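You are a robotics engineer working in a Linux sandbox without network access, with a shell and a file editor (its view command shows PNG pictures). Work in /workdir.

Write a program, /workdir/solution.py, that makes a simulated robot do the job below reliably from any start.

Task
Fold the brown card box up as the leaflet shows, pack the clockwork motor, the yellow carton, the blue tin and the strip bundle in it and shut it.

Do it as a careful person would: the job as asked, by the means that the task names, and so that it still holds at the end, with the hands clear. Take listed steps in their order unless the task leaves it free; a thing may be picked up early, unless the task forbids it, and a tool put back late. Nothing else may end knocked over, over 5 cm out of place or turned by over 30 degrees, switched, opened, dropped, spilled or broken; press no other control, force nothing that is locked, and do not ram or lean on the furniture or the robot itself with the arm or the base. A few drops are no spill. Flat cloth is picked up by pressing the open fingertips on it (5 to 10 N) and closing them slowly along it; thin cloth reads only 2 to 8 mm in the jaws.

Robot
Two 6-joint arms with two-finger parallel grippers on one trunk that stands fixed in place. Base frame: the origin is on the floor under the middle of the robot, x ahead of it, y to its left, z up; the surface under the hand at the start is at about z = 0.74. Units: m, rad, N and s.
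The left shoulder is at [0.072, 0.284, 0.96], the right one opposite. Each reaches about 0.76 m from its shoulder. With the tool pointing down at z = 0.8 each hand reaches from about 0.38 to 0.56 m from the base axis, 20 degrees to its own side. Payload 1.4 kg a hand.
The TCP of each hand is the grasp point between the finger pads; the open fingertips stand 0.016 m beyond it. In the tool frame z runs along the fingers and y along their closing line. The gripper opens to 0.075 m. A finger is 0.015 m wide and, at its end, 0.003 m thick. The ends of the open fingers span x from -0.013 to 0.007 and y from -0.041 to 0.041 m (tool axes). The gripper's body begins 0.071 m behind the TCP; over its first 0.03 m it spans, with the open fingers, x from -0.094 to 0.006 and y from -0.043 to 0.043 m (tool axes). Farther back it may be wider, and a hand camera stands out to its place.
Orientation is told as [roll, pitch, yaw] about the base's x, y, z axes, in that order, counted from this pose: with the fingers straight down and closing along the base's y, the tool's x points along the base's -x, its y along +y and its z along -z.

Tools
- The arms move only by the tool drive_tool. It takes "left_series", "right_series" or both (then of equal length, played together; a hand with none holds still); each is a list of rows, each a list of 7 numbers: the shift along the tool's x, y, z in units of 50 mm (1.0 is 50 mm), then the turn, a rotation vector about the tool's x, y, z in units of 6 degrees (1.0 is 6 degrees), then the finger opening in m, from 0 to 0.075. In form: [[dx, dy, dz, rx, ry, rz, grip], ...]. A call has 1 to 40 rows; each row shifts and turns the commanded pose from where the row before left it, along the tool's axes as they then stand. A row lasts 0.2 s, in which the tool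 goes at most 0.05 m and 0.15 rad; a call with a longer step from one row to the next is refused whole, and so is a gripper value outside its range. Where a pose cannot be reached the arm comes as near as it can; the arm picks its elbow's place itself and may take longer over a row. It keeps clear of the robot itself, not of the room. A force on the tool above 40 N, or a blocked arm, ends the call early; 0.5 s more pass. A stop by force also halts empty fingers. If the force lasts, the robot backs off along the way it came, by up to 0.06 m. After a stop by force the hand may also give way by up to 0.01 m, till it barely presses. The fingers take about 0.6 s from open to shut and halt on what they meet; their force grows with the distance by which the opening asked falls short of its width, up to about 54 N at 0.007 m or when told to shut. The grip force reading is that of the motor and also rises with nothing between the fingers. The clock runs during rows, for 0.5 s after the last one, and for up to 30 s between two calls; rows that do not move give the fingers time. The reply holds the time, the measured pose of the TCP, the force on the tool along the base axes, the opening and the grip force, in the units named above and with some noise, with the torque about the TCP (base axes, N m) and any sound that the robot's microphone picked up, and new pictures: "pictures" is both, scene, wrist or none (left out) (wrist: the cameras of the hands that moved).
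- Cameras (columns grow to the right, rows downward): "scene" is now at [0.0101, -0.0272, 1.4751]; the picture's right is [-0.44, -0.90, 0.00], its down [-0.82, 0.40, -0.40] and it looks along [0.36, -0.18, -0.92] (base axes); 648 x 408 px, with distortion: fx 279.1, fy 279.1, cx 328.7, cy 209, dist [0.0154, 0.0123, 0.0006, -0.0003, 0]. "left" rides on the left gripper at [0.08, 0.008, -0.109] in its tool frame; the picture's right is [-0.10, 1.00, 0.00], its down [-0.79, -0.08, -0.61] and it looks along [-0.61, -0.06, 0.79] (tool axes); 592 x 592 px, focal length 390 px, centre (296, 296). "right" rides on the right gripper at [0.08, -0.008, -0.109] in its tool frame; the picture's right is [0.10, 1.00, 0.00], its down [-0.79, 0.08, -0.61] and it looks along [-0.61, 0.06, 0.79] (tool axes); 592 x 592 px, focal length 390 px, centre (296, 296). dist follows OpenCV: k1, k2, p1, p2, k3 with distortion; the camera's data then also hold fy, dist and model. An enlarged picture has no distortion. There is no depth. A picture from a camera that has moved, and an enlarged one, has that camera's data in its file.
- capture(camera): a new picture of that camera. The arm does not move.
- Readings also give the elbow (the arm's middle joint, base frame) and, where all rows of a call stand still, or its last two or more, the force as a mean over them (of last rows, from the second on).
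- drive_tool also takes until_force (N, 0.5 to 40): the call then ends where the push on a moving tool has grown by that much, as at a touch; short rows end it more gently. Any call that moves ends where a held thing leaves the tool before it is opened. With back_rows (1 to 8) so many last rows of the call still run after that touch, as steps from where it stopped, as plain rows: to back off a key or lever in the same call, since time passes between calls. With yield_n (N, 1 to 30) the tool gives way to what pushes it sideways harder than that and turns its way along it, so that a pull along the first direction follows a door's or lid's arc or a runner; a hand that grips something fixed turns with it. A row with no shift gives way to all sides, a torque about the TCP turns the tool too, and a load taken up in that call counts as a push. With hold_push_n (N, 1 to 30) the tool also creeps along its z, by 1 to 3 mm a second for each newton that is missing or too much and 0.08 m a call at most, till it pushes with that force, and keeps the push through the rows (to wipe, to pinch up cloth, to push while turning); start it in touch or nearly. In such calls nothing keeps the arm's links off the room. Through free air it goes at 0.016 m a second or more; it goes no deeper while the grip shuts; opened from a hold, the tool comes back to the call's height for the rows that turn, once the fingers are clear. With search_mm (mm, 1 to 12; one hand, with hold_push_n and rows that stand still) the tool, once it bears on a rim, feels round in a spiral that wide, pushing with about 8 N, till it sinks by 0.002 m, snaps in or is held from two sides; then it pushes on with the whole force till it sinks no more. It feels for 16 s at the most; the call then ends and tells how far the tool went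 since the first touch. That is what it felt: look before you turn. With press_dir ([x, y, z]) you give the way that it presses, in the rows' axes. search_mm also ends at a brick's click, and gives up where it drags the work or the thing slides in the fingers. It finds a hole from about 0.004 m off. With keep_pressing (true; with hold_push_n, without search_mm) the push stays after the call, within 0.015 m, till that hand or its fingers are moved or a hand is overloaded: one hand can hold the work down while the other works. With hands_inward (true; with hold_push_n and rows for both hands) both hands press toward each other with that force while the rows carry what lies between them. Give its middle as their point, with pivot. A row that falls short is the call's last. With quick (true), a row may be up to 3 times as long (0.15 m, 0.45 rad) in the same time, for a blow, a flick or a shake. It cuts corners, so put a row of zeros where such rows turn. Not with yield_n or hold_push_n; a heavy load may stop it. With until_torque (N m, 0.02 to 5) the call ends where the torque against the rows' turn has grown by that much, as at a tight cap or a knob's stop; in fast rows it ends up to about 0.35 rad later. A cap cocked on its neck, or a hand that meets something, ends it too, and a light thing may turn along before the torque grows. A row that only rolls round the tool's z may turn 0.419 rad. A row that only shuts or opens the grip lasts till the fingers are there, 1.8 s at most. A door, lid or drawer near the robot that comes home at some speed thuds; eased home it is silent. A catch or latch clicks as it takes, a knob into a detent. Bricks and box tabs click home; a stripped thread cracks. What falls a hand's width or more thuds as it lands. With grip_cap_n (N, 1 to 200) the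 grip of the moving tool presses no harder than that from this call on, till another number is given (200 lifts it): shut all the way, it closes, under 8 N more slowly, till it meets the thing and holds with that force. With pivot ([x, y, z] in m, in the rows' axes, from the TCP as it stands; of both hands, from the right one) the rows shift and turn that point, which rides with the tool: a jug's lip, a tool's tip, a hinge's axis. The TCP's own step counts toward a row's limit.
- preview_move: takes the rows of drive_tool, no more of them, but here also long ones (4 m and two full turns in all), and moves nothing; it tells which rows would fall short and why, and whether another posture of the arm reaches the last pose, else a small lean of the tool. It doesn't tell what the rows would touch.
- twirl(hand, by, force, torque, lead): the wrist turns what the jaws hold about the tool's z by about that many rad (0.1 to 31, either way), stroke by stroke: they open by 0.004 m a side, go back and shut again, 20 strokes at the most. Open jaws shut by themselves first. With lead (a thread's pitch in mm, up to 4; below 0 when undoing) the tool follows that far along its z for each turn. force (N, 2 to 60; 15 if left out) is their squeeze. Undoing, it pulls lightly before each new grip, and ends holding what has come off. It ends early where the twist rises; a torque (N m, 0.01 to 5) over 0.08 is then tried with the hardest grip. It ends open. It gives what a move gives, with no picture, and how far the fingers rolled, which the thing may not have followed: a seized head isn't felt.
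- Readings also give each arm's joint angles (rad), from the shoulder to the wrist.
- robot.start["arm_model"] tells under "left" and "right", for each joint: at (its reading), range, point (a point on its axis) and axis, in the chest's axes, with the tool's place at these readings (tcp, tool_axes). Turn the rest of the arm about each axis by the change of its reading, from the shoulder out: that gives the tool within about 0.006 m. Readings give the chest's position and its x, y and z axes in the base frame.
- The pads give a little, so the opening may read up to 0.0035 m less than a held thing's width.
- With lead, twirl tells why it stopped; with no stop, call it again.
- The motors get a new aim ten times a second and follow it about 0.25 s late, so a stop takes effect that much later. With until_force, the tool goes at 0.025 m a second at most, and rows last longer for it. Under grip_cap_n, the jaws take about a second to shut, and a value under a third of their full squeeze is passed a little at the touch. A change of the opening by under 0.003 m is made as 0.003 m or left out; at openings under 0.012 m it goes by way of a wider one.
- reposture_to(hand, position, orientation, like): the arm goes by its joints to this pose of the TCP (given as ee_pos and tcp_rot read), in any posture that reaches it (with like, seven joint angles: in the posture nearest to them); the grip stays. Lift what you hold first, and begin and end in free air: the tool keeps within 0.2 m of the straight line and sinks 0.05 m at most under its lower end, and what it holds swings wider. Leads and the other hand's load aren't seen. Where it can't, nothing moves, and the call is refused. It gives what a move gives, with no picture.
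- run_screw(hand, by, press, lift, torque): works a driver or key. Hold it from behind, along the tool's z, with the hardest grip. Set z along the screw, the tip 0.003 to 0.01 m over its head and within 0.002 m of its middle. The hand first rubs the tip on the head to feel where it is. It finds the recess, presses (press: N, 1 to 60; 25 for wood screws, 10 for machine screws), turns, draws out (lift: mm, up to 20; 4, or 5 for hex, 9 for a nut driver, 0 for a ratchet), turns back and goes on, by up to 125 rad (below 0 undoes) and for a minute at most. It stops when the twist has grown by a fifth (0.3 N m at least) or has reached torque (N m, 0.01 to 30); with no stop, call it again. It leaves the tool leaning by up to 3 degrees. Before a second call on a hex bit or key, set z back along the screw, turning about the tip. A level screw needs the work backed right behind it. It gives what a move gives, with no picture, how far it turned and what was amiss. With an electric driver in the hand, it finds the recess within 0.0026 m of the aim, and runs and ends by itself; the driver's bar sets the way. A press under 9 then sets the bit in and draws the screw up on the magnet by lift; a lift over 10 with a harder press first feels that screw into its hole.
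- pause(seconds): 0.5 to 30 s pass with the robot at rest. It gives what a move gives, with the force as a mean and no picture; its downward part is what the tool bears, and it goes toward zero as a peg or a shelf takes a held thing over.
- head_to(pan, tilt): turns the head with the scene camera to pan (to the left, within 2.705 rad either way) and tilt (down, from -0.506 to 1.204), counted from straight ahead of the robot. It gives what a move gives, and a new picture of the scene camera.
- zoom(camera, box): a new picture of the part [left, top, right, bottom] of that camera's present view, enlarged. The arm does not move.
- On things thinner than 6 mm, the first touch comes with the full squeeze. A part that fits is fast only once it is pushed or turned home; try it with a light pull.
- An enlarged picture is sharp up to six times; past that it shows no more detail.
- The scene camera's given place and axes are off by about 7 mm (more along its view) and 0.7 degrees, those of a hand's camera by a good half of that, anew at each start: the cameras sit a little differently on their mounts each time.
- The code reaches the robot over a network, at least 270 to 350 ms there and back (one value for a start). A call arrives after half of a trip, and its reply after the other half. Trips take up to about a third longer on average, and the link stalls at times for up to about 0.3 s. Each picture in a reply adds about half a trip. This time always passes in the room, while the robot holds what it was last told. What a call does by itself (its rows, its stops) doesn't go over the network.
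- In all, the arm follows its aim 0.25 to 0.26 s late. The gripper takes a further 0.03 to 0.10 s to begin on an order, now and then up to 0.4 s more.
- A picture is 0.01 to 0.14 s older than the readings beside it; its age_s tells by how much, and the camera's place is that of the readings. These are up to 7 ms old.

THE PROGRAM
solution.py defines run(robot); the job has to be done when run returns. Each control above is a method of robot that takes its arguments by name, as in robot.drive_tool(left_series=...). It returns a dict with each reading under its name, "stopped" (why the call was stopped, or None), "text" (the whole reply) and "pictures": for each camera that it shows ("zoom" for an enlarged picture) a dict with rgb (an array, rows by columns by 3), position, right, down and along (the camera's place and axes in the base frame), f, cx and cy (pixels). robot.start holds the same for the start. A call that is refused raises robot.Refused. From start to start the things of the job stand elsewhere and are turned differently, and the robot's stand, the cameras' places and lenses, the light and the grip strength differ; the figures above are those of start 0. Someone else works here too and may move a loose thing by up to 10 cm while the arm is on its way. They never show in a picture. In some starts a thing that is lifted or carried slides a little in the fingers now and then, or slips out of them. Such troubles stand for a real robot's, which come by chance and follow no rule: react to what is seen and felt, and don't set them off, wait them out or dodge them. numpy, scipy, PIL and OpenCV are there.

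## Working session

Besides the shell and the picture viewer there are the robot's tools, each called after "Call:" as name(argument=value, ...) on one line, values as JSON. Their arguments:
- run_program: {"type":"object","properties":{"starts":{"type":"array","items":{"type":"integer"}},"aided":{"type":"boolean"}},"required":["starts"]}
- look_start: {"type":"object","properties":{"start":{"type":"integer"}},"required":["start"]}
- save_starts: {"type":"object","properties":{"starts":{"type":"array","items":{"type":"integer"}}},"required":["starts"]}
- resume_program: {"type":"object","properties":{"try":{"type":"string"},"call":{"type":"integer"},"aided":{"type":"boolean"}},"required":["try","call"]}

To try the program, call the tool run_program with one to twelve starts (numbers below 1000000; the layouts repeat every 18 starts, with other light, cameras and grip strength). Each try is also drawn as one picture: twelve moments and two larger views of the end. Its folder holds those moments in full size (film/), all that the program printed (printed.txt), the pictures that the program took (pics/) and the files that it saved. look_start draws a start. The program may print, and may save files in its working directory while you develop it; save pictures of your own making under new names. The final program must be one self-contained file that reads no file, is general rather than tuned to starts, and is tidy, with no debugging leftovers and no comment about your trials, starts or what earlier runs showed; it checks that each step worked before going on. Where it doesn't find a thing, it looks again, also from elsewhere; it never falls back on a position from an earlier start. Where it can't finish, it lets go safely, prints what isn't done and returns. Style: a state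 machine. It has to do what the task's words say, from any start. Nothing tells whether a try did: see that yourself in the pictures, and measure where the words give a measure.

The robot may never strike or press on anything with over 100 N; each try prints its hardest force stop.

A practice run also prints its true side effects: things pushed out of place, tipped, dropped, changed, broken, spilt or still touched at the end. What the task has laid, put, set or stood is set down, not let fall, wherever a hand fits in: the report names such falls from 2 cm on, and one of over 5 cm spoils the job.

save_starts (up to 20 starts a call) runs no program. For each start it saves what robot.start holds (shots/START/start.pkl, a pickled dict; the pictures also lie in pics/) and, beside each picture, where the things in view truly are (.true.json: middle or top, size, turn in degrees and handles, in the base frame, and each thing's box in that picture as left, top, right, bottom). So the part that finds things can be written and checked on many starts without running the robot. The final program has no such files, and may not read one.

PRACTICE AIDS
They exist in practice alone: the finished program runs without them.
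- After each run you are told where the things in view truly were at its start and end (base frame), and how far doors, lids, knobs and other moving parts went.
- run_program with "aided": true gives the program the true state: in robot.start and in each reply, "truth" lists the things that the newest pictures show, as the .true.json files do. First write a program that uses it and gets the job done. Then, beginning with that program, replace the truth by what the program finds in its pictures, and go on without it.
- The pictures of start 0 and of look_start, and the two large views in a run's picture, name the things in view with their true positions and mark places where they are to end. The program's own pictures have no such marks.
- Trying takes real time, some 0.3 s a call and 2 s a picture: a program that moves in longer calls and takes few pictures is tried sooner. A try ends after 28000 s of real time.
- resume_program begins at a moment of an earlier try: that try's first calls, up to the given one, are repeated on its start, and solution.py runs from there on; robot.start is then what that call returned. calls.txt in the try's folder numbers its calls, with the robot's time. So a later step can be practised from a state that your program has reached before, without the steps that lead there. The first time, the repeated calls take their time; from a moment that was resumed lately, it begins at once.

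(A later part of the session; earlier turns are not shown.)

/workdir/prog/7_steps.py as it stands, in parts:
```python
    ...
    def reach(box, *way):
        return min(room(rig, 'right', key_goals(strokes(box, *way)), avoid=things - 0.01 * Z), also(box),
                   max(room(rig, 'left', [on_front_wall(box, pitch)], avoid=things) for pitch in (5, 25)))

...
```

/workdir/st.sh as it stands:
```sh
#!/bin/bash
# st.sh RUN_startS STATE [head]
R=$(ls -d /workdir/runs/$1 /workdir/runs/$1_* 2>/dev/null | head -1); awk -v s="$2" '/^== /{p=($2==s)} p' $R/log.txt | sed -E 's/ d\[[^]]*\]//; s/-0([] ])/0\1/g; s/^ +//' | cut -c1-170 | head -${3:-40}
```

```bash
cd /workdir
for s in 21 27 33 26; do echo "### $s"; ./st.sh 073_start$s 22 26 | cut -c1-140; done
```

```text
### 21
== 22 shut the lid call 463 t1046
look 464 [432.  44. 167.] BW1 LID16 m0 | 1 2 0 LID16
choose arrange [12, 0] 33 0.0s
choose arrange [12] 34 0.0s
~ 465 l[-4 -105 93]e[1 -3 2]F[0 1 -1] | 1 2 0 
. 466 l[-6 -104 14]e[-1 -2 1]F[0 1 0] | 1 2 0 
. 468 l[-3 -88 -1]e[1 -4 -2]F[-1 1 -12] | 1 2 0 
~ 469 r[-6 339 122]e[-1 4 1]F[-1 -2 -2] | 1 2 0 
. 470 r[-6 320 11]e[-1 0 2]F[0 -1 -1] | 1 2 0 
. 471 r[0 51 117]e[0 2 -2]F[0 -1 -1] | 1 -1 0 NBE89 BW76 LID49 NWG83
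. 472 r[1 38 116]e[1 18 0]F[-1 -7 -6] | 1 -7 -1 BW81 LID47 NWG79
. 473 r[2 38 118]e[2 39 15]F[-2 -12 -14] | 1 -7 -1 
. 474 l[-4 -92 98]e[1 -2 -6]F[0 0 1] | -4 -33 -2 BW85 LID45
. 475 l[-4 -56 91]e[2 5 2]F[0 0 0] r[-5 8 116]e[-5 9 13]F[0 -6 -8] | -4 -33 -2 NWG78
. 476 l[-7 -61 81]e[-1 1 4]F[0 1 -1] r[-6 -5 117]e[-6 2 26]F[-1 -6 -11] | -6 -46 -5 FL84
. 477 l[-6 -67 72]e[0 1 3]F[0 1 0] r[-8 -15 115]e[-8 -3 37]F[-1 -6 -13] | -8 -55 -5 BW87 LID43 FL88
. 478 l[-5 -65 83]e[1 -9 -6]F[0 3 0] r[-6 -6 111]e[-6 -5 7]F[0 -1 -4] | -8 -55 -5 BW84 FL80
. 479 l[-4 -64 73]e[1 -7 -4]F[0 3 0] r[-6 -7 110]e[-6 0 20]F[0 -4 -9] | -8 -55 -5 LID45 FL88
. 480 l[-5 -64 71]e[1 -1 2]F[0 2 -1] r[-6 -8 111]e[-6 3 32]F[-2 -7 -13] | -8 -55 -5 FL91
. 481 l[-4 -59 84]e[2 -8 -5]F[0 3 0] r[-5 -3 112]e[-5 -2 8]F[0 -3 -5] | -8 -55 -5 LID42 FL86
. 482 l[-4 -59 71]e[2 -7 -6]F[0 3 0] r[-6 -6 111]e[-6 1 21]F[-1 -5 -9] | -8 -55 -5 FL95
. 483 l[-4 -61 67]e[2 -3 -2]F[0 2 0] r[-6 -8 110]e[-6 3 32]F[-1 -7 -13] | -8 -55 -5 LID45
!FAIL shut the lid the flap does not go in
. 484 l[8 -103 127]e[3 0 -3]F[0 0 1] | -7 -56 -5 FL72
~ 485 l[169 -286 288]e[0 0 -2]F[0 0 1] | -7 -56 -5 BW87 LID43
s l 0 0 -2 -> -1 0 -1
### 27
== 22 shut the lid call 466 t1045
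look 467 [432.  63. 160.] BW4 LID10 m0 | 2 0 0 LID11
choose arrange [-8, 0] 15 0.1s
choose arrange [12] 21 0.0s
~ 468 l[-5 -100 89]e[0 2 -2]F[1 -1 1] | 2 0 0 
. 469 l[-7 -103 17]e[-2 -1 4]F[0 1 -1] | 2 0 0 
. 471 l[0 -88 -1]e[3 -2 -2]F[0 0 -12] | 2 0 0 
~ 472 r[3 335 120]e[0 0 0]F[0 0 0] | 2 0 0 
. 473 r[1 324 8]e[-2 4 0]F[0 -3 -2] | 2 0 0 
. 474 r[0 56 122]e[0 7 3]F[0 -4 -3] | 2 -11 2 BW68 LID53
. 475 r[1 55 123]e[1 35 7]F[1 -13 -10] | 2 -11 2 NWG80
. 476 r[1 37 121]e[1 38 17]F[1 -12 -12] | 2 -11 2 BW80 LID48 NWG77
. 477 l[-5 -92 100]e[0 -2 -4]F[0 0 1] | -1 -35 4 BW82 LID47
. 478 l[-2 -56 88]e[4 5 -1]F[0 0 1] r[-4 8 119]e[-4 10 16]F[1 -6 -7] | -1 -35 4 
. 479 l[-5 -60 84]e[0 2 7]F[0 2 -1] r[-4 -1 120]e[-4 6 29]F[1 -6 -11] | 0 -44 3 BW84 FL79
. 480 l[-5 -63 74]e[1 6 5]F[0 1 -1] r[-5 -6 119]e[-5 5 41]F[1 -7 -13] | 0 -48 3 LID45 FL77
. 481 l[-4 -64 85]e[1 -7 -4]F[0 2 0] r[-5 -6 119]e[-5 -5 15]F[0 -3 -6] | 0 -48 3 FL65
. 482 l[-5 -63 80]e[0 -6 3]F[0 3 -2] r[-5 -6 119]e[-5 1 29]F[1 -5 -10] | 0 -48 3 FL69
. 483 l[-4 -63 73]e[1 0 4]F[0 2 -1] r[-4 -8 118]e[-4 4 41]F[1 -7 -13] | 0 -48 3 BW86 FL75
. 484 l[-4 -60 83]e[2 -9 -6]F[0 3 0] r[-5 -4 119]e[-5 -3 15]F[0 -3 -6] | 0 -48 3 BW83 FL68
. 485 l[-4 -60 76]e[1 -7 -1]F[0 3 -1] r[-5 -5 119]e[-5 3 29]F[1 -6 -10] | 0 -48 3 FL75
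. 486 l[-3 -59 71]e[2 -1 2]F[0 2 -1] r[-5 -6 119]e[-5 6 41]F[1 -7 -13] | 0 -48 3 FL80
!FAIL shut the lid the flap does not go in
. 487 l[7 -102 129]e[2 0 -4]F[0 0 1] | -1 -48 3 BW85 FL74
~ 488 l[195 -240 289]e[0 -1 -1]F[0 0 1] | -1 -49 3 
s l 1 1 -1 -> 1 1 -1
### 33
== 22 shut the lid call 481 t1084
look 482 [436.  31. 170.] BW8 LID12 m0 | 0 -4 1 LID10
choose arrange [12, 0] 33 0.0s
choose arrange [12] 34 0.0s
~ 483 l[-3 -102 93]e[2 0 2]F[0 1 -1] | 0 -4 1 
. 484 l[-6 -102 15]e[-1 0 2]F[0 0 0] | 0 -4 1 
. 486 l[-4 -88 3]e[0 -2 2]F[-1 1 -13] | 0 -4 1 
~ 487 r[-6 336 123]e[-1 1 2]F[0 -1 -1] | 0 -4 1 
. 488 r[-5 320 10]e[-1 0 1]F[0 0 0] | 0 -4 1 
. 489 r[1 52 118]e[1 3 -1]F[0 -2 -1] | 0 -4 1 FBE89 NBE89 BW84 LID37
. 490 r[2 31 112]e[2 10 -4]F[0 -4 -3] | 0 -7 0 BW90 LID39
. 491 r[2 29 111]e[2 30 7]F[-2 -9 -10] | -1 -7 0 
. 492 l[-4 -91 101]e[1 -1 -3]F[0 0 0] | -2 -26 1 NWG80
. 493 l[-4 -58 94]e[2 3 5]F[0 1 -1] r[-1 12 112]e[-1 13 8]F[-1 -6 -7] | -2 -26 1 
. 494 l[-7 -60 82]e[-1 2 5]F[0 1 -1] r[-1 3 111]e[-1 10 21]F[-2 -7 -11] | -4 -34 0 FL88
. 495 l[-6 -65 73]e[0 4 4]F[0 1 0] r[-3 -4 111]e[-3 7 33]F[-3 -8 -14] | -5 -41 0 FL85
. 496 l[-2 -67 84]e[4 -10 -5]F[-1 4 -1] r[-4 -3 112]e[-4 -2 8]F[0 -3 -5] | -5 -41 0 FL74
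. 497 l[-3 -64 75]e[3 -7 -2]F[-1 3 -1] r[-3 -4 111]e[-3 4 21]F[-1 -6 -10] | -5 -41 0 FL84
. 498 l[-4 -64 71]e[2 0 2]F[0 2 -1] r[-3 -4 111]e[-3 7 33]F[-3 -8 -14] | -5 -41 0 FL87
. 499 l[-3 -61 84]e[3 -9 -5]F[-1 4 0] r[-3 -1 114]e[-3 0 10]F[0 -3 -6] | -5 -41 0 LID37 FL80
. 500 l[-3 -59 73]e[3 -7 -4]F[-1 3 0] r[-3 -2 112]e[-3 5 22]F[-1 -6 -10] | -5 -41 0 LID38 FL90
. 501 l[-3 -62 68]e[3 -3 -1]F[-1 3 0] r[-3 -4 111]e[-3 7 33]F[-2 -8 -14] | -5 -41 0 NWG78 FL92
!FAIL shut the lid the flap does not go in
. 502 l[7 -103 127]e[2 1 -4]F[0 -1 1] | -5 -41 0 FL76
~ 503 l[162 -304 290]e[-2 1 0]F[0 0 0] | -5 -41 0 
s l 1 -1 0 -> 1 -1 -0
### 26
== 22 shut the lid call 506 t1134
look 507 [420.  37. 160.] BW8 LID8 m0 | 0 2 0 LID11
choose arrange [-8, 25] 14 0.2s
choose arrange [12] 25 0.0s
~ 508 l[-4 -100 89]e[1 2 -2]F[0 -1 1] | 0 2 0 
. 509 l[-3 -102 15]e[2 0 2]F[0 0 0] | 0 2 0 
. 511 l[-5 -91 0]e[1 -5 -1]F[-1 1 -12] | 0 2 0 
~ 512 r[-5 335 123]e[-1 2 2]F[0 -1 -1] | 0 2 0 
. 513 r[-6 321 9]e[-1 3 0]F[0 -2 -1] | 0 2 0 
. 514 r[0 52 118]e[0 2 -1]F[0 -1 -1] | 1 -5 1 BW71 LID55
. 515 r[0 23 111]e[0 3 -4]F[0 -2 -1] | 1 -5 1 BW86 LID52
. 516 r[1 6 96]e[1 8 -7]F[0 -2 -2] | 1 -5 1 BW90 LID62 NWG87
. 517 l[-4 -92 101]e[0 -2 -3]F[0 0 0] | 1 -5 1 
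. 518 l[-5 -63 89]e[0 -2 0]F[0 2 0] r[1 6 96]e[1 8 -7]F[0 -2 -2] | 1 -5 1 FL115
. 519 l[-7 -65 77]e[-1 -2 0]F[0 2 0] r[1 2 88]e[1 9 -2]F[0 -3 -4] | 1 -5 1 LID69 FWG88 FL120
. 520 l[-5 -68 65]e[1 0 -4]F[0 1 1] r[1 -2 79]e[1 10 2]F[0 -3 -5] | 1 -5 1 LID76 FL118
. 521 l[-7 -61 87]e[-2 -5 -2]F[0 2 0] r[1 3 91]e[1 4 -13]F[0 -1 0] | 1 -5 1 FBE89 BW86 LID73 FL115
. 522 l[-7 -61 78]e[-2 -4 1]F[0 3 -1] r[2 0 87]e[2 8 -3]F[0 -2 -3] | 1 -5 1 LID75 FL119
. 523 l[-6 -65 65]e[-1 -2 -4]F[1 1 1] r[3 -3 79]e[3 8 1]F[0 -2 -5] | 1 -5 1 LID81
. 524 l[-7 -59 86]e[-2 -7 -3]F[0 3 0] r[2 2 92]e[2 4 -12]F[0 -1 0] | 0 -4 1 LID73
. 525 l[-7 -59 78]e[-2 -6 1]F[0 3 -1] r[3 0 87]e[3 7 -3]F[0 -2 -3] | 0 -4 1 LID75 FL123
. 526 l[-6 -62 65]e[-1 -4 -4]F[0 2 1] r[3 -4 80]e[3 7 3]F[0 -2 -5] | 0 -4 1 LID80
!FAIL shut the lid the flap does not go in
. 527 l[5 -103 123]e[2 0 -4]F[0 0 1] | 0 -4 1 LID84 FL93
~ 528 l[189 -264 291]e[0 3 1]F[0 0 0] | 0 -4 1 
s l 0 -3 1 -> -1 -1 1
```

```bash
cd /workdir && ls && wc -l prog/*
```

```text
__pycache__
ck.py
dry.py
dry.sh
e2.py
ed.py
last.sh
lib.py
mk.sh
mk2.sh
mont.py
old
pics
prog
prog_068
runs
shots
solution.py
src
st.sh
start0
sumlog.py
t1.py
t2.py
t3.py
   154 prog/1_kin.py
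    97 prog/2_box.py
   264 prog/3_see.py
   115 prog/4_fit.py
   267 prog/5_arm.py
   247 prog/6_plan.py
   770 prog/7_steps.py
    94 prog/8_run.py
   152 prog/dev.py
  2160 total
```

```bash
cd /workdir && cat prog/5_arm.py prog/6_plan.py
```

```text
# ---------------------------------------------------------------- arms

OPEN = 0.075
FREE = (0, 0, 0)
APEX = np.array([0.006, 0.0, -0.002])


class Failed(Exception):
    """A step did not work out; it may name an earlier state that has to be done again."""

    def __init__(self, why, redo=None):
        super().__init__(why)
        self.redo = redo


class Goal:
    """A true fingertip pose, the opening, and the force with which the hand is to push there."""

    def __init__(self, p, R, grip=0.0, force=FREE):
        self.p, self.R, self.grip, self.force = np.array(p, float), R, grip, np.array(force, float)

    def but(self, shift=(0, 0, 0), **changes):
        return Goal(**(dict(p=self.p + shift, R=self.R, grip=self.grip, force=self.force) | changes))

    def toward(self, other, t):
        return Goal(self.p + t * (other.p - self.p), matrix(t * rotvec(other.R @ self.R.T)) @ self.R,
                    self.grip + t * (other.grip - self.grip), self.force + t * (other.force - self.force))


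def above(goal, height, **changes):
    return goal.but(shift=(0, 0, height), force=FREE, **changes)


class Arm:
    """Turns true poses into commands, and readings into true poses, with the arm's measured faults."""

    def __init__(self, hand, reply):
        self.hand = hand
        self.offset = np.zeros(6)
        self.mount = np.zeros(6)
        self.bias = np.zeros(3)
        self.rebase(reply)

    def reading(self, reply):
        R = Rot.from_euler('xyz', reply[self.hand + '_tcp_rot']).as_matrix() @ DOWN
        return np.array(reply[self.hand + '_ee_pos']) + TIP * R[:, 2], R

    def rebase(self, reply):
        self.command = self.reading(reply)
        self.update(reply)
        self.goal = Goal(self.p, self.R, self.opening * (self.opening > 0.012))

    def update(self, reply):
        self.q = ik(self.hand, *self.reading(reply))[0]
        self.opening = reply[self.hand + '_opening']
        torque = STIFFNESS * (ik(self.hand, *self.command)[0] - self.q)
        self.sag = FLEX * (holding_torque(self.hand, self.q) + torque)
        self.p, self.R = fk(self.hand, self.q + self.offset - self.sag)[:2]
        self.p -= self.bias
        self.force = np.linalg.lstsq(jacobian(self.hand, self.q)[:3].T / [[4], [4], [4], [1], [1], [1]], torque / [4, 4, 4, 1, 1, 1], rcond=None)[0]

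    def joints_for(self, goal):
        q = ik(self.hand, goal.p + self.bias, goal.R)[0]
        torque = jacobian(self.hand, q)[:3].T @ goal.force
        return q - self.offset + FLEX * (holding_torque(self.hand, q) + torque) + torque / STIFFNESS

    def command_for(self, goal):
        return fk(self.hand, self.joints_for(goal))[:2]

    def row(self, goal):
        (p0, R0), (p1, R1) = self.command, self.command_for(goal)
        self.command, self.goal = (p1, R1), goal
        shift = R0.T @ (p1 - TIP * R1[:, 2] - p0 + TIP * R0[:, 2])
        return [*map(float, shift / 0.05), *map(float, rotvec(R0.T @ R1) / np.radians(6)), float(np.clip(goal.grip, 0, OPEN))]

    def camera_change(self, view, q, sag, offset, mount):
        """Shift and turn from where a hand camera is read to be to where it truly is."""
        (p0, R0), (p1, R1) = fk(self.hand, q)[:2], fk(self.hand, q + offset - sag)[:2]
        position = p1 + R1 @ (mount[:3] + matrix(mount[3:]) @ R0.T @ (view.position - p0))
        return np.r_[position - view.position, rotvec(R1 @ matrix(mount[3:]) @ R0.T)]

    def true_view(self, view):
        return view.moved(self.camera_change(view, self.q, self.sag, self.offset, self.mount))

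    def measure_mount(self, view):
        """Finds the camera's place against the open fingertips that it sees."""
        apexes = finger_apexes(view)
        if apexes is None:
            return None
        p, R = fk(self.hand, self.q)[:2]
        rays = np.array([view.ray(apex) @ R for apex in apexes])
        depth = np.linalg.lstsq(np.c_[-rays[0], rays[1]], [0, self.opening + 0.0026, 0], rcond=None)[0]
        error = APEX - (view.position - p) @ R - depth @ rays / 2
        return error if np.abs(error).max() < 0.012 else None


class Rig:
    """Both arms, the cameras, and what is known of the room."""

    def __init__(self, robot):
        self.robot = robot
        self.reply = robot.start
        self.arms = {hand: Arm(hand, robot.start) for hand in HANDS}
        self.gain = {camera: white_balance(camera, picture) for camera, picture in robot.start['pictures'].items()}
        self.scene = View(robot.start['pictures']['scene'], self.gain['scene'])
        self.scene_change = np.zeros(6)
        self.edge, self.wall = table_extent(self.scene)
        self.wall = max(self.wall, 0.36)
        self.box = self.leaflet = None
        self.things = {}
        self.clicks = 0

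    def rows_needed(self, hand, a, b, pace, spin):
        (p0, R0), (p1, R1) = self.arms[hand].command_for(a), self.arms[hand].command_for(b)
        return max(np.linalg.norm(p1 - p0) / pace, np.linalg.norm(rotvec(R0.T @ R1)) / spin)

    def plan(self, tracks, pace, spin):
        now = {hand: self.arms[hand].goal for hand in tracks}
        rows = {hand: [] for hand in tracks}
        for k in range(max(map(len, tracks.values()))):
            then = {hand: track[min(k, len(track) - 1)] for hand, track in tracks.items()}
            count = int(max(self.rows_needed(hand, now[hand], then[hand], pace, spin) for hand in tracks)) + 1
            for hand in tracks:
                rows[hand] += [now[hand].toward(then[hand], (i + 1) / count) for i in range(count)]
            now = then
        return rows

    def move(self, tracks, pace=0.035, spin=0.11, rest=0, carrying=False, **options):
        """Plays each hand's list of goals in step with the other's; pace and spin are per row, rest is in rows."""
        rows = {hand: goals + goals[-1:] * rest for hand, goals in self.plan(tracks, pace, spin).items()}
        holds, restarts = {hand: [arm.goal] for hand, arm in self.arms.items()}, 0
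        while any(rows.values()):
            stop = self.drive({hand: goals[:40] for hand, goals in rows.items()}, options)
            if stop is None:
                rows = {hand: goals[40:] for hand, goals in rows.items()}
                continue
            row = re.search(r'row (\d+)', stop)
            restarts += 1
            if carrying or 'left the tool' not in stop or row is None or restarts > 4:
                raise Failed('a move was cut short: ' + stop)
            rows = self.plan(holds | {hand: goals[int(row[1]) - 1:] for hand, goals in rows.items()}, pace, spin)

    def drive(self, rows, options):
        """One call of the arms' tool. Tells why it was cut short, if it was: the hands then aim at where they are."""
        before = {hand: (arm.command, arm.goal) for hand, arm in self.arms.items()}
        series = {hand + '_series': [self.arms[hand].row(goal) for goal in goals] for hand, goals in rows.items()}
        try:
            self.reply = self.robot.drive_tool(**series, **options)
        except self.robot.Refused as refusal:
            for hand, arm in self.arms.items():
                arm.command, arm.goal = before[hand]
            raise Failed(f'a move was refused: {refusal}') from refusal
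        self.clicks += sum(line.count('click') for line in self.reply['text'].splitlines() if line.startswith('heard'))
        stop, short = self.reply['stopped'], [hand for hand in rows if f'{hand} hand out of reach' in self.reply['text']]
        for hand, arm in self.arms.items():
            (arm.rebase if stop or hand in short else arm.update)(self.reply)
        return stop or ('out of reach' if short else None)

    def settle(self, hand):
        """Gives a free arm its command as a whole pose, which clears what stops and long sums of steps have left in it."""
        arm = self.arms[hand]
        p, R = arm.command
        try:
            self.reply = self.robot.reposture_to(hand=hand, position=list(map(float, p - TIP * R[:, 2])),
                                                 orientation=list(map(float, Rot.from_matrix(R @ DOWN).as_euler('xyz'))),
                                                 like=list(self.reply[hand + '_joint angles']))
        except self.robot.Refused:
            arm.rebase(self.reply)
        arm.update(self.reply)

    def touch_down(self, hand, goal):
        """Lowers the fingertips on to the surface that their goal lies on, and learns how far their height is off."""
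        arm = self.arms[hand]
        for depth in (-0.002, 0.002, 0.006):
            self.move({hand: [goal.but(shift=-depth * Z, force=-1.5 * Z)]}, pace=0.012, rest=1)
            if arm.force[2] < -8:
                break
        error = np.clip(arm.p[2] - goal.p[2], -0.006, 0.009)
        arm.bias[2] += error
        arm.goal = arm.goal.but(shift=-error * Z)
        arm.update(self.reply)

    def ease_off(self, hand):
        """Raises fingertips that bear so hard on the table that they stick to it."""
        arm = self.arms[hand]
        for _ in range(4):
            if arm.force[2] > -6.5:
                break
            arm.bias[2] += 0.001
            self.move({hand: [arm.goal]}, rest=1)

    def hand_view(self, hand):
        return View(self.robot.capture(camera=hand)['pictures'][hand], self.gain[hand])

    def aim_head(self, pan, tilt):
        self.scene = View(self.robot.head_to(pan=pan, tilt=tilt)['pictures']['scene'], self.gain['scene'])
        self.scene_change = np.zeros(6)

    def wide_view(self):
        return View(self.robot.capture(camera='scene')['pictures']['scene'], self.gain['scene']).moved(self.scene_change)

    def close_view(self, points, margin=8):
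        """The head camera's enlarged picture round some points."""
        pixels = self.scene.moved(self.scene_change).project(np.asarray(points))
        low, high = np.maximum(pixels.min(0) - margin, 0), np.minimum(pixels.max(0) + margin, self.scene.size)
        picture = self.robot.zoom(camera='scene', box=[int(v) for v in (*low, *high)])['pictures']['zoom']
        return View(picture, self.gain['scene']).moved(self.scene_change)

    def hidden(self, view):
        """Where the arms and the robot's plate stand in a picture of the head camera."""
        plate = np.array([(x, y, 0.89) for x in (0.05, 0.162) for y in (-0.42, 0.42)])
        mask = silhouette(view, plate, 0, view.rgb.shape[:2])
        for arm in self.arms.values():
            middles, radii = beads(capsules(arm.hand, arm.q + arm.offset, arm.opening), 12)
            sizes = (radii + 0.015) * view.focal[0] / np.maximum((middles - view.position) @ view.axes[2], 0.05)
            for pixel, size in zip(np.clip(view.project(middles), -1e4, 1e4), sizes):
                cv2.circle(mask, (int(pixel[0]), int(pixel[1])), int(size), 1, -1)
        return mask > 0


def calibrate(rig, box, shots):
    """Fits the blank's place and the faults of arms and cameras to the places found for the cameras."""
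    guess = box.pose

    def misfit(x):
        centre, spin = box.origin + [x[0], x[1], 0], rot(Z, x[2])
        parts = [x[3:6] / 0.005, x[6:9] / 0.008]
        for i in range(2):
            parts += [x[9 + 9 * i:15 + 9 * i] / [0.01, 0.01, 0.025, 0.03, 0.03, 0.04], x[15 + 9 * i:18 + 9 * i] / 0.005]
        for hand, view, q, sag, found, weight in shots:
            if hand is None:
                change = x[3:9]
            else:
                arm, own = rig.arms[hand], x[9 + 9 * HANDS.index(hand):][:9]
                change = arm.camera_change(view, q, sag, own[:6], np.r_[arm.mount[:3], own[6:]])
            position = box.origin + spin.T @ (view.position + change[:3] - centre)
            parts.append(weight @ np.r_[position - view.position - found[:3], rotvec(spin.T @ matrix(change[3:]) @ matrix(found[3:]).T)])
        return np.concatenate(parts)

    fit = least_squares(misfit, np.zeros(27), loss='soft_l1', f_scale=2.0, x_scale=0.005, max_nfev=20)
    x = fit.x
    rig.scene_change = x[3:9]
    for i, hand in enumerate(HANDS):
        arm = rig.arms[hand]
        arm.offset, arm.mount[3:] = x[9 + 9 * i:15 + 9 * i], x[15 + 9 * i:18 + 9 * i]
        arm.goal = Goal(*fk(hand, ik(hand, *arm.command)[0] + arm.offset - arm.sag)[:2], arm.goal.grip)
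        arm.update(rig.reply)
    return Box(guess[0] + x[0], guess[1] + x[1], guess[2] + np.degrees(x[2]))


def shot(rig, hand, view, box):
    """One picture's evidence for calibrate, or None if the blank's outline is not found in it."""
    if hand is None:
        found, play = locate_camera(view, box, (20, 8, 4, 3), np.repeat([0.01, 0.015], 3)), 1e-8 * np.eye(6)
        q = sag = None
    else:
        found = locate_camera(view, box, (45, 25, 12, 6, 3, 3), np.repeat([0.012, 0.06], 3))
        q, sag = rig.arms[hand].q, rig.arms[hand].sag
        _, _, places, axes = fk(hand, q)
        lever = np.vstack([np.cross(axes, view.position - places).T, axes.T])
        play = lever @ lever.T * 0.0025 ** 2 + 1e-7 * np.eye(6)
    if found is None:
        return None
    spread = np.linalg.inv(found[1] + np.eye(6)) + play
    return hand, view, q, sag, found[0], np.linalg.cholesky(np.linalg.inv(spread)).T


# ---------------------------------------------------------------- poses

AHEAD = Box(0, 0, 180)
BLADE = np.array([(6 - t * (13 + 0.75 * h), s * (3 + 0.123 * h), -h) for h in range(0, 80, 5) for t in np.linspace(0, 1, 5) for s in (1, -1)])


def cos_sin(degrees):
    return np.cos(np.radians(degrees)), np.sin(np.radians(degrees))


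def other_hand(hand):
    return HANDS[1 - HANDS.index(hand)]


def attitude(box, hand, lean, pitch, yaw):
    """Tool axes: the hand leans to its own side, pitches away from the robot, and has its camera toward the robot at yaw 0."""
    return box.tool(-SIDE[hand] * yaw, SIDE[hand] * lean, pitch)


def fingertip(box, point, R, grip=0.0, force=FREE, pad=None):
    """A goal in the box's axes for the shut fingertips, or for the tip of the finger on the side that pad points to."""
    p = box.at(*point) - 0.005 * np.clip(-5 * R[2, 0], -1, 1) * R[:, 0]
    if pad is not None:
        p -= np.sign(R[:, 1] @ box.R @ pad) * grip / 2 * R[:, 1]
    return Goal(p, R, grip, box.R @ np.array(force, float))


def finger(box, hand, point, lean, pitch, yaw, grip=0.0, force=FREE, pad=None):
    return fingertip(box, point, attitude(box, hand, lean, pitch, yaw), grip, force, pad)


def lengthwise(box, hand, y, z, lean, pitch, grip, force=FREE, pad=None):
    """A goal on the blank's middle line with the jaws closing along it; pad is the outer finger unless it is given."""
    R = turn(box.R @ X, SIDE[hand] * lean) @ box.tool(0, 0, pitch)
    return fingertip(box, (0, y, z), R, grip, force, -SIDE[hand] * Y if pad is None else pad)


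def first_touch(box, name, spot, R):
    """Where the shut fingers, with their tips at a spot of the flat blank, reach deepest into a panel's outer face (mm)."""
    M, shift = box.frame(name)
    local = np.vstack([(box.on(name, (*spot, 0)) + BLADE @ R.T / 1000 - shift) @ M * 1000, (*spot, 0)])
    local = local[inside(PANELS[name][3], local)]
    return local[local[:, 2].argmax()]


def against(box, name, spot, R, force=0.0, gap=0.0):
    """A goal for the shut fingers to lie against a panel's outer face."""
    inward = box.frame(name)[0][:, 2]
    return Goal(box.on(name, (*spot, -first_touch(box, name, spot, R)[2] - gap)), R, 0.0, inward * force)


def clamp(box, name, spot, facing, slant, grip=0.0, force=FREE):
    """A goal for the jaws on both faces of a panel, reaching in from the lid's end of the blank."""
    R = box.frame(name)[0] @ turn(Z, slant) @ np.column_stack([facing * X, facing * Z, -Y])
    return Goal(box.on(name, (*spot, CARD / 2)) + 0.003 * R[:, 0], R, grip, box.R @ np.array(force, float))


# ---------------------------------------------------------------- planning


def panel_points(name, step=14.0):
    corners = np.array(PANELS[name][3], float)
    grid = np.stack(np.meshgrid(*[np.arange(a + 3, b, step) for a, b in zip(corners.min(0), corners.max(0))]), -1).reshape(-1, 2)
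    points = np.vstack([grid[inside(corners, grid)], EDGES[name][0][::2], corners])
    return np.c_[points, np.full(len(points), CARD / 2)]


POINTS = {name: panel_points(name) for name in PANELS}
NOTHING = np.empty((0, 3))


def card_points(box):
    return np.vstack([box.on(name, POINTS[name]) for name in PANELS])


def raised_card(*boxes):
    points = np.vstack([card_points(box) for box in boxes])
    return points[points[:, 2] > TABLE + 0.015]


def thing_points(things):
    """Points on the tops of the things."""
    points = [NOTHING]
    for name, thing in things.items():
        rim = corners_of(name)[1::2]
        rim = np.vstack([rim + t * (np.roll(rim, 1, 0) - rim) for t in np.arange(0, 1, len(rim) / 16)])
        points.append(thing.on('base', np.vstack([rim, rim * [0.5, 0.5, 1]])))
    return np.vstack(points)


def leaflet_distance(rig, points):
    if rig.leaflet is None:
        return np.ones(len(points))
    beyond, along, height = rig.leaflet.local(points).T / 1000
    return np.max([0.24 * height - beyond, np.abs(along) - LEAFLET, height - 0.32], 0)


def links(rig, hand, goals):
    """Capsules of an arm at its goals, both where it is told to go and where it comes to lie."""
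    postures = [(rig.arms[hand].joints_for(goal), goal.grip) for goal in goals]
    postures += [(ik(hand, goal.p, goal.R)[0], goal.grip) for goal in goals if goal.force.any()]
    return np.vstack([capsules(hand, *posture) for posture in postures])


def room(rig, hand, goals, other=None, avoid=NOTHING, handled=NOTHING, load=0.0):
    """The least room (m) that an arm has at these goals: to its joints' ends, the robot, the room and the other arm's links.

    The whole arm, and a load of the given radius, keeps off the points to avoid; only the fingers may meet handled ones."""
    arm = rig.arms[hand]
    trees = [cKDTree(points) for points in (avoid, handled)]
    least = np.inf
    for goal in goals:
        told, (lies, play) = arm.joints_for(goal), ik(hand, goal.p, goal.R)
        least = min(least, 0.15 * min(play, (told - Q_LOW).min(), (Q_HIGH - told).min(), told[2] - FORE_BEND - 0.15))
        if least < -0.02:
            return least
        told, lies = capsules(hand, told, goal.grip), capsules(hand, lies, goal.grip)
        (body, radii), (fingers, widths) = beads(lies[2:-4]), beads(lies[-4:], 9)
        whole, sizes = np.vstack([body, fingers, goal.p]), np.r_[radii, widths, load]
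        least = min(least, body_clearance(told), body_clearance(lies), (body[:, 2] - radii).min() - TABLE - 0.005,
                    rig.wall + 0.02 - (body[:, 1] + radii).max(), (leaflet_distance(rig, whole) - sizes).min(),
                    (trees[0].query(whole, distance_upper_bound=0.09)[0] - sizes).min(),
                    (trees[1].query(body, distance_upper_bound=0.09)[0] - radii).min())
        if other is not None:
            least = min(least, clearance(np.vstack([told, lies]), other) - 0.01)
    return least


def choose(room_of, *ranges, enough=0.02):
    """Settings, one from each range, that leave enough room or else the most; a range lists its values by preference."""
    picks = (0,) * len(ranges)
    known = {}

    def merit(picks):
        if picks not in known:
            known[picks] = min(room_of(*[values[k] for values, k in zip(ranges, picks)]), enough) - 0.0006 * sum(picks)
        return known[picks]

    while merit(picks) < enough - 0.001:
        best = max([picks[:i] + (k,) + picks[i + 1:] for i, values in enumerate(ranges) for k in range(len(values))], key=merit)
        if merit(best) <= merit(picks) < enough / 5:
            best = max(map(tuple, np.random.default_rng(len(known)).integers(list(map(len, ranges)), size=(40, len(ranges)))), key=merit)
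        if merit(best) <= merit(picks):
            break
        picks = best
    return [values[k] for values, k in zip(ranges, picks)]


def travel(rig, hand, goal, load=0.0, **options):
    """Takes a hand through free air to a goal, on an arch over what is in the way."""
    start = rig.arms[hand].goal
    q0, q1 = ik(hand, start.p, start.R)[0], ik(hand, goal.p, goal.R)[0]
    other = links(rig, other_hand(hand), [rig.arms[other_hand(hand)].goal])
    card = NOTHING if rig.box is None else raised_card(rig.box)

    def way(up, ahead, aside):
        goals = []
        for t in np.linspace(0, 1, 11)[1:]:
            p, R = fk(hand, q0 + t * (q1 - q0))[:2]
            grip = start.grip + t * (goal.grip - start.grip)
            goals.append(Goal(p + np.sin(np.pi * t) ** 0.7 * np.array([ahead, aside, up]) * (t < 1), R, grip))
        return goals

    def space(*arch):
        goals = way(*arch)[:-1]
        return min(room(rig, hand, goals, other, card, load=load), min(g.p[2] for g in goals) - TABLE - 0.025 - load)

    rig.move({hand: way(*choose(space, (0, 0.03, 0.06, 0.1, 0.14), (0, 0.04, -0.04, 0.08, -0.08), (0, 0.05, -0.05)))},
             pace=0.045, spin=0.14, carrying=load > 0, **options)


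def lag(rig, hand):
    """How far, on the level, a hand has come to rest short of its goal."""
    return (rig.arms[hand].goal.p - rig.arms[hand].p) * (X + Y)


def park(rig, hand):
    """Takes a hand out of the head camera's view of the table."""
    arm = rig.arms[hand]
    place = (0.33, min(rig.wall - 0.13, 0.36) if hand == 'left' else -0.44, 1.03)
    for _ in range(2):
        if np.linalg.norm(arm.goal.p - place) < 0.01:
            return
        travel(rig, hand, Goal(place, attitude(AHEAD, hand, 0, 15, 0), arm.goal.grip))
        rig.settle(hand)


def let_go(rig):
    """Frees both hands from whatever they hold or press on, and parks them."""
    for hand, arm in rig.arms.items():
        for _ in range(3):
            try:
                if arm.p[2] < TABLE + 0.25:
                    grip = min(arm.opening + 0.02, OPEN) if arm.opening > 0.001 else 0.0
                    here = Goal(arm.p, arm.R, grip)
                    rig.move({hand: [here, here, here.but(shift=0.02 * Z - 0.06 * arm.R[:, 2])]}, pace=0.02, grip_cap_n=200)
                park(rig, hand)
                break
            except Failed as trouble:
                print(f'letting go: {trouble}')


class Stroke:
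    """Goals that a hand runs through in one go. It may have to end at its goal, with card in the jaws, on the table or skimming it."""

    def __init__(self, *goals, pace=0.035, rest=0, arrives=False, grips=False, lands=False, skims=False):
        self.goals, self.pace, self.rest = list(goals), pace, rest
        self.arrives, self.grips, self.lands, self.skims = arrives, grips, lands, skims


def key_goals(strokes):
    return strokes[0].goals[:1] + [goal for stroke in strokes for goal in stroke.goals[::-2]]


def play(rig, hand, strokes):
    for stroke in strokes:
        if stroke.lands:
            rig.touch_down(hand, *stroke.goals)
        else:
            rig.move({hand: stroke.goals}, pace=stroke.pace, rest=stroke.rest)
        if stroke.skims:
            rig.ease_off(hand)
        if stroke.arrives and np.linalg.norm(lag(rig, hand)) > 0.03:
            raise Failed('the hand was held up on its way')
        if stroke.grips and not 0.0008 < rig.arms[hand].opening < 0.012:
            raise Failed('the jaws did not get the card')


def perform(rig, hand, strokes):
    travel(rig, hand, strokes[0].goals[0])
    play(rig, hand, strokes)


def arrange(rig, hand, strokes, ways, hold, stances, card):
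    """Settings for one hand's strokes and for the other hand's hold that keep them clear of each other and of the room."""
    helper, things = other_hand(hand), thing_points(rig.things) - 0.01 * Z
    avoid, other = np.vstack([things, card]), None
    for _ in range(2):
        way = choose(lambda *way: room(rig, hand, key_goals(strokes(*way)), other, things), *ways, enough=0.012)
        busy = links(rig, hand, key_goals(strokes(*way)))
        stance = choose(lambda *stance: room(rig, helper, [hold(*stance)], busy, avoid), *stances)
        other = links(rig, helper, [hold(*stance)])
        if clearance(busy, other) > 0.012:
            break
    return way, stance
```

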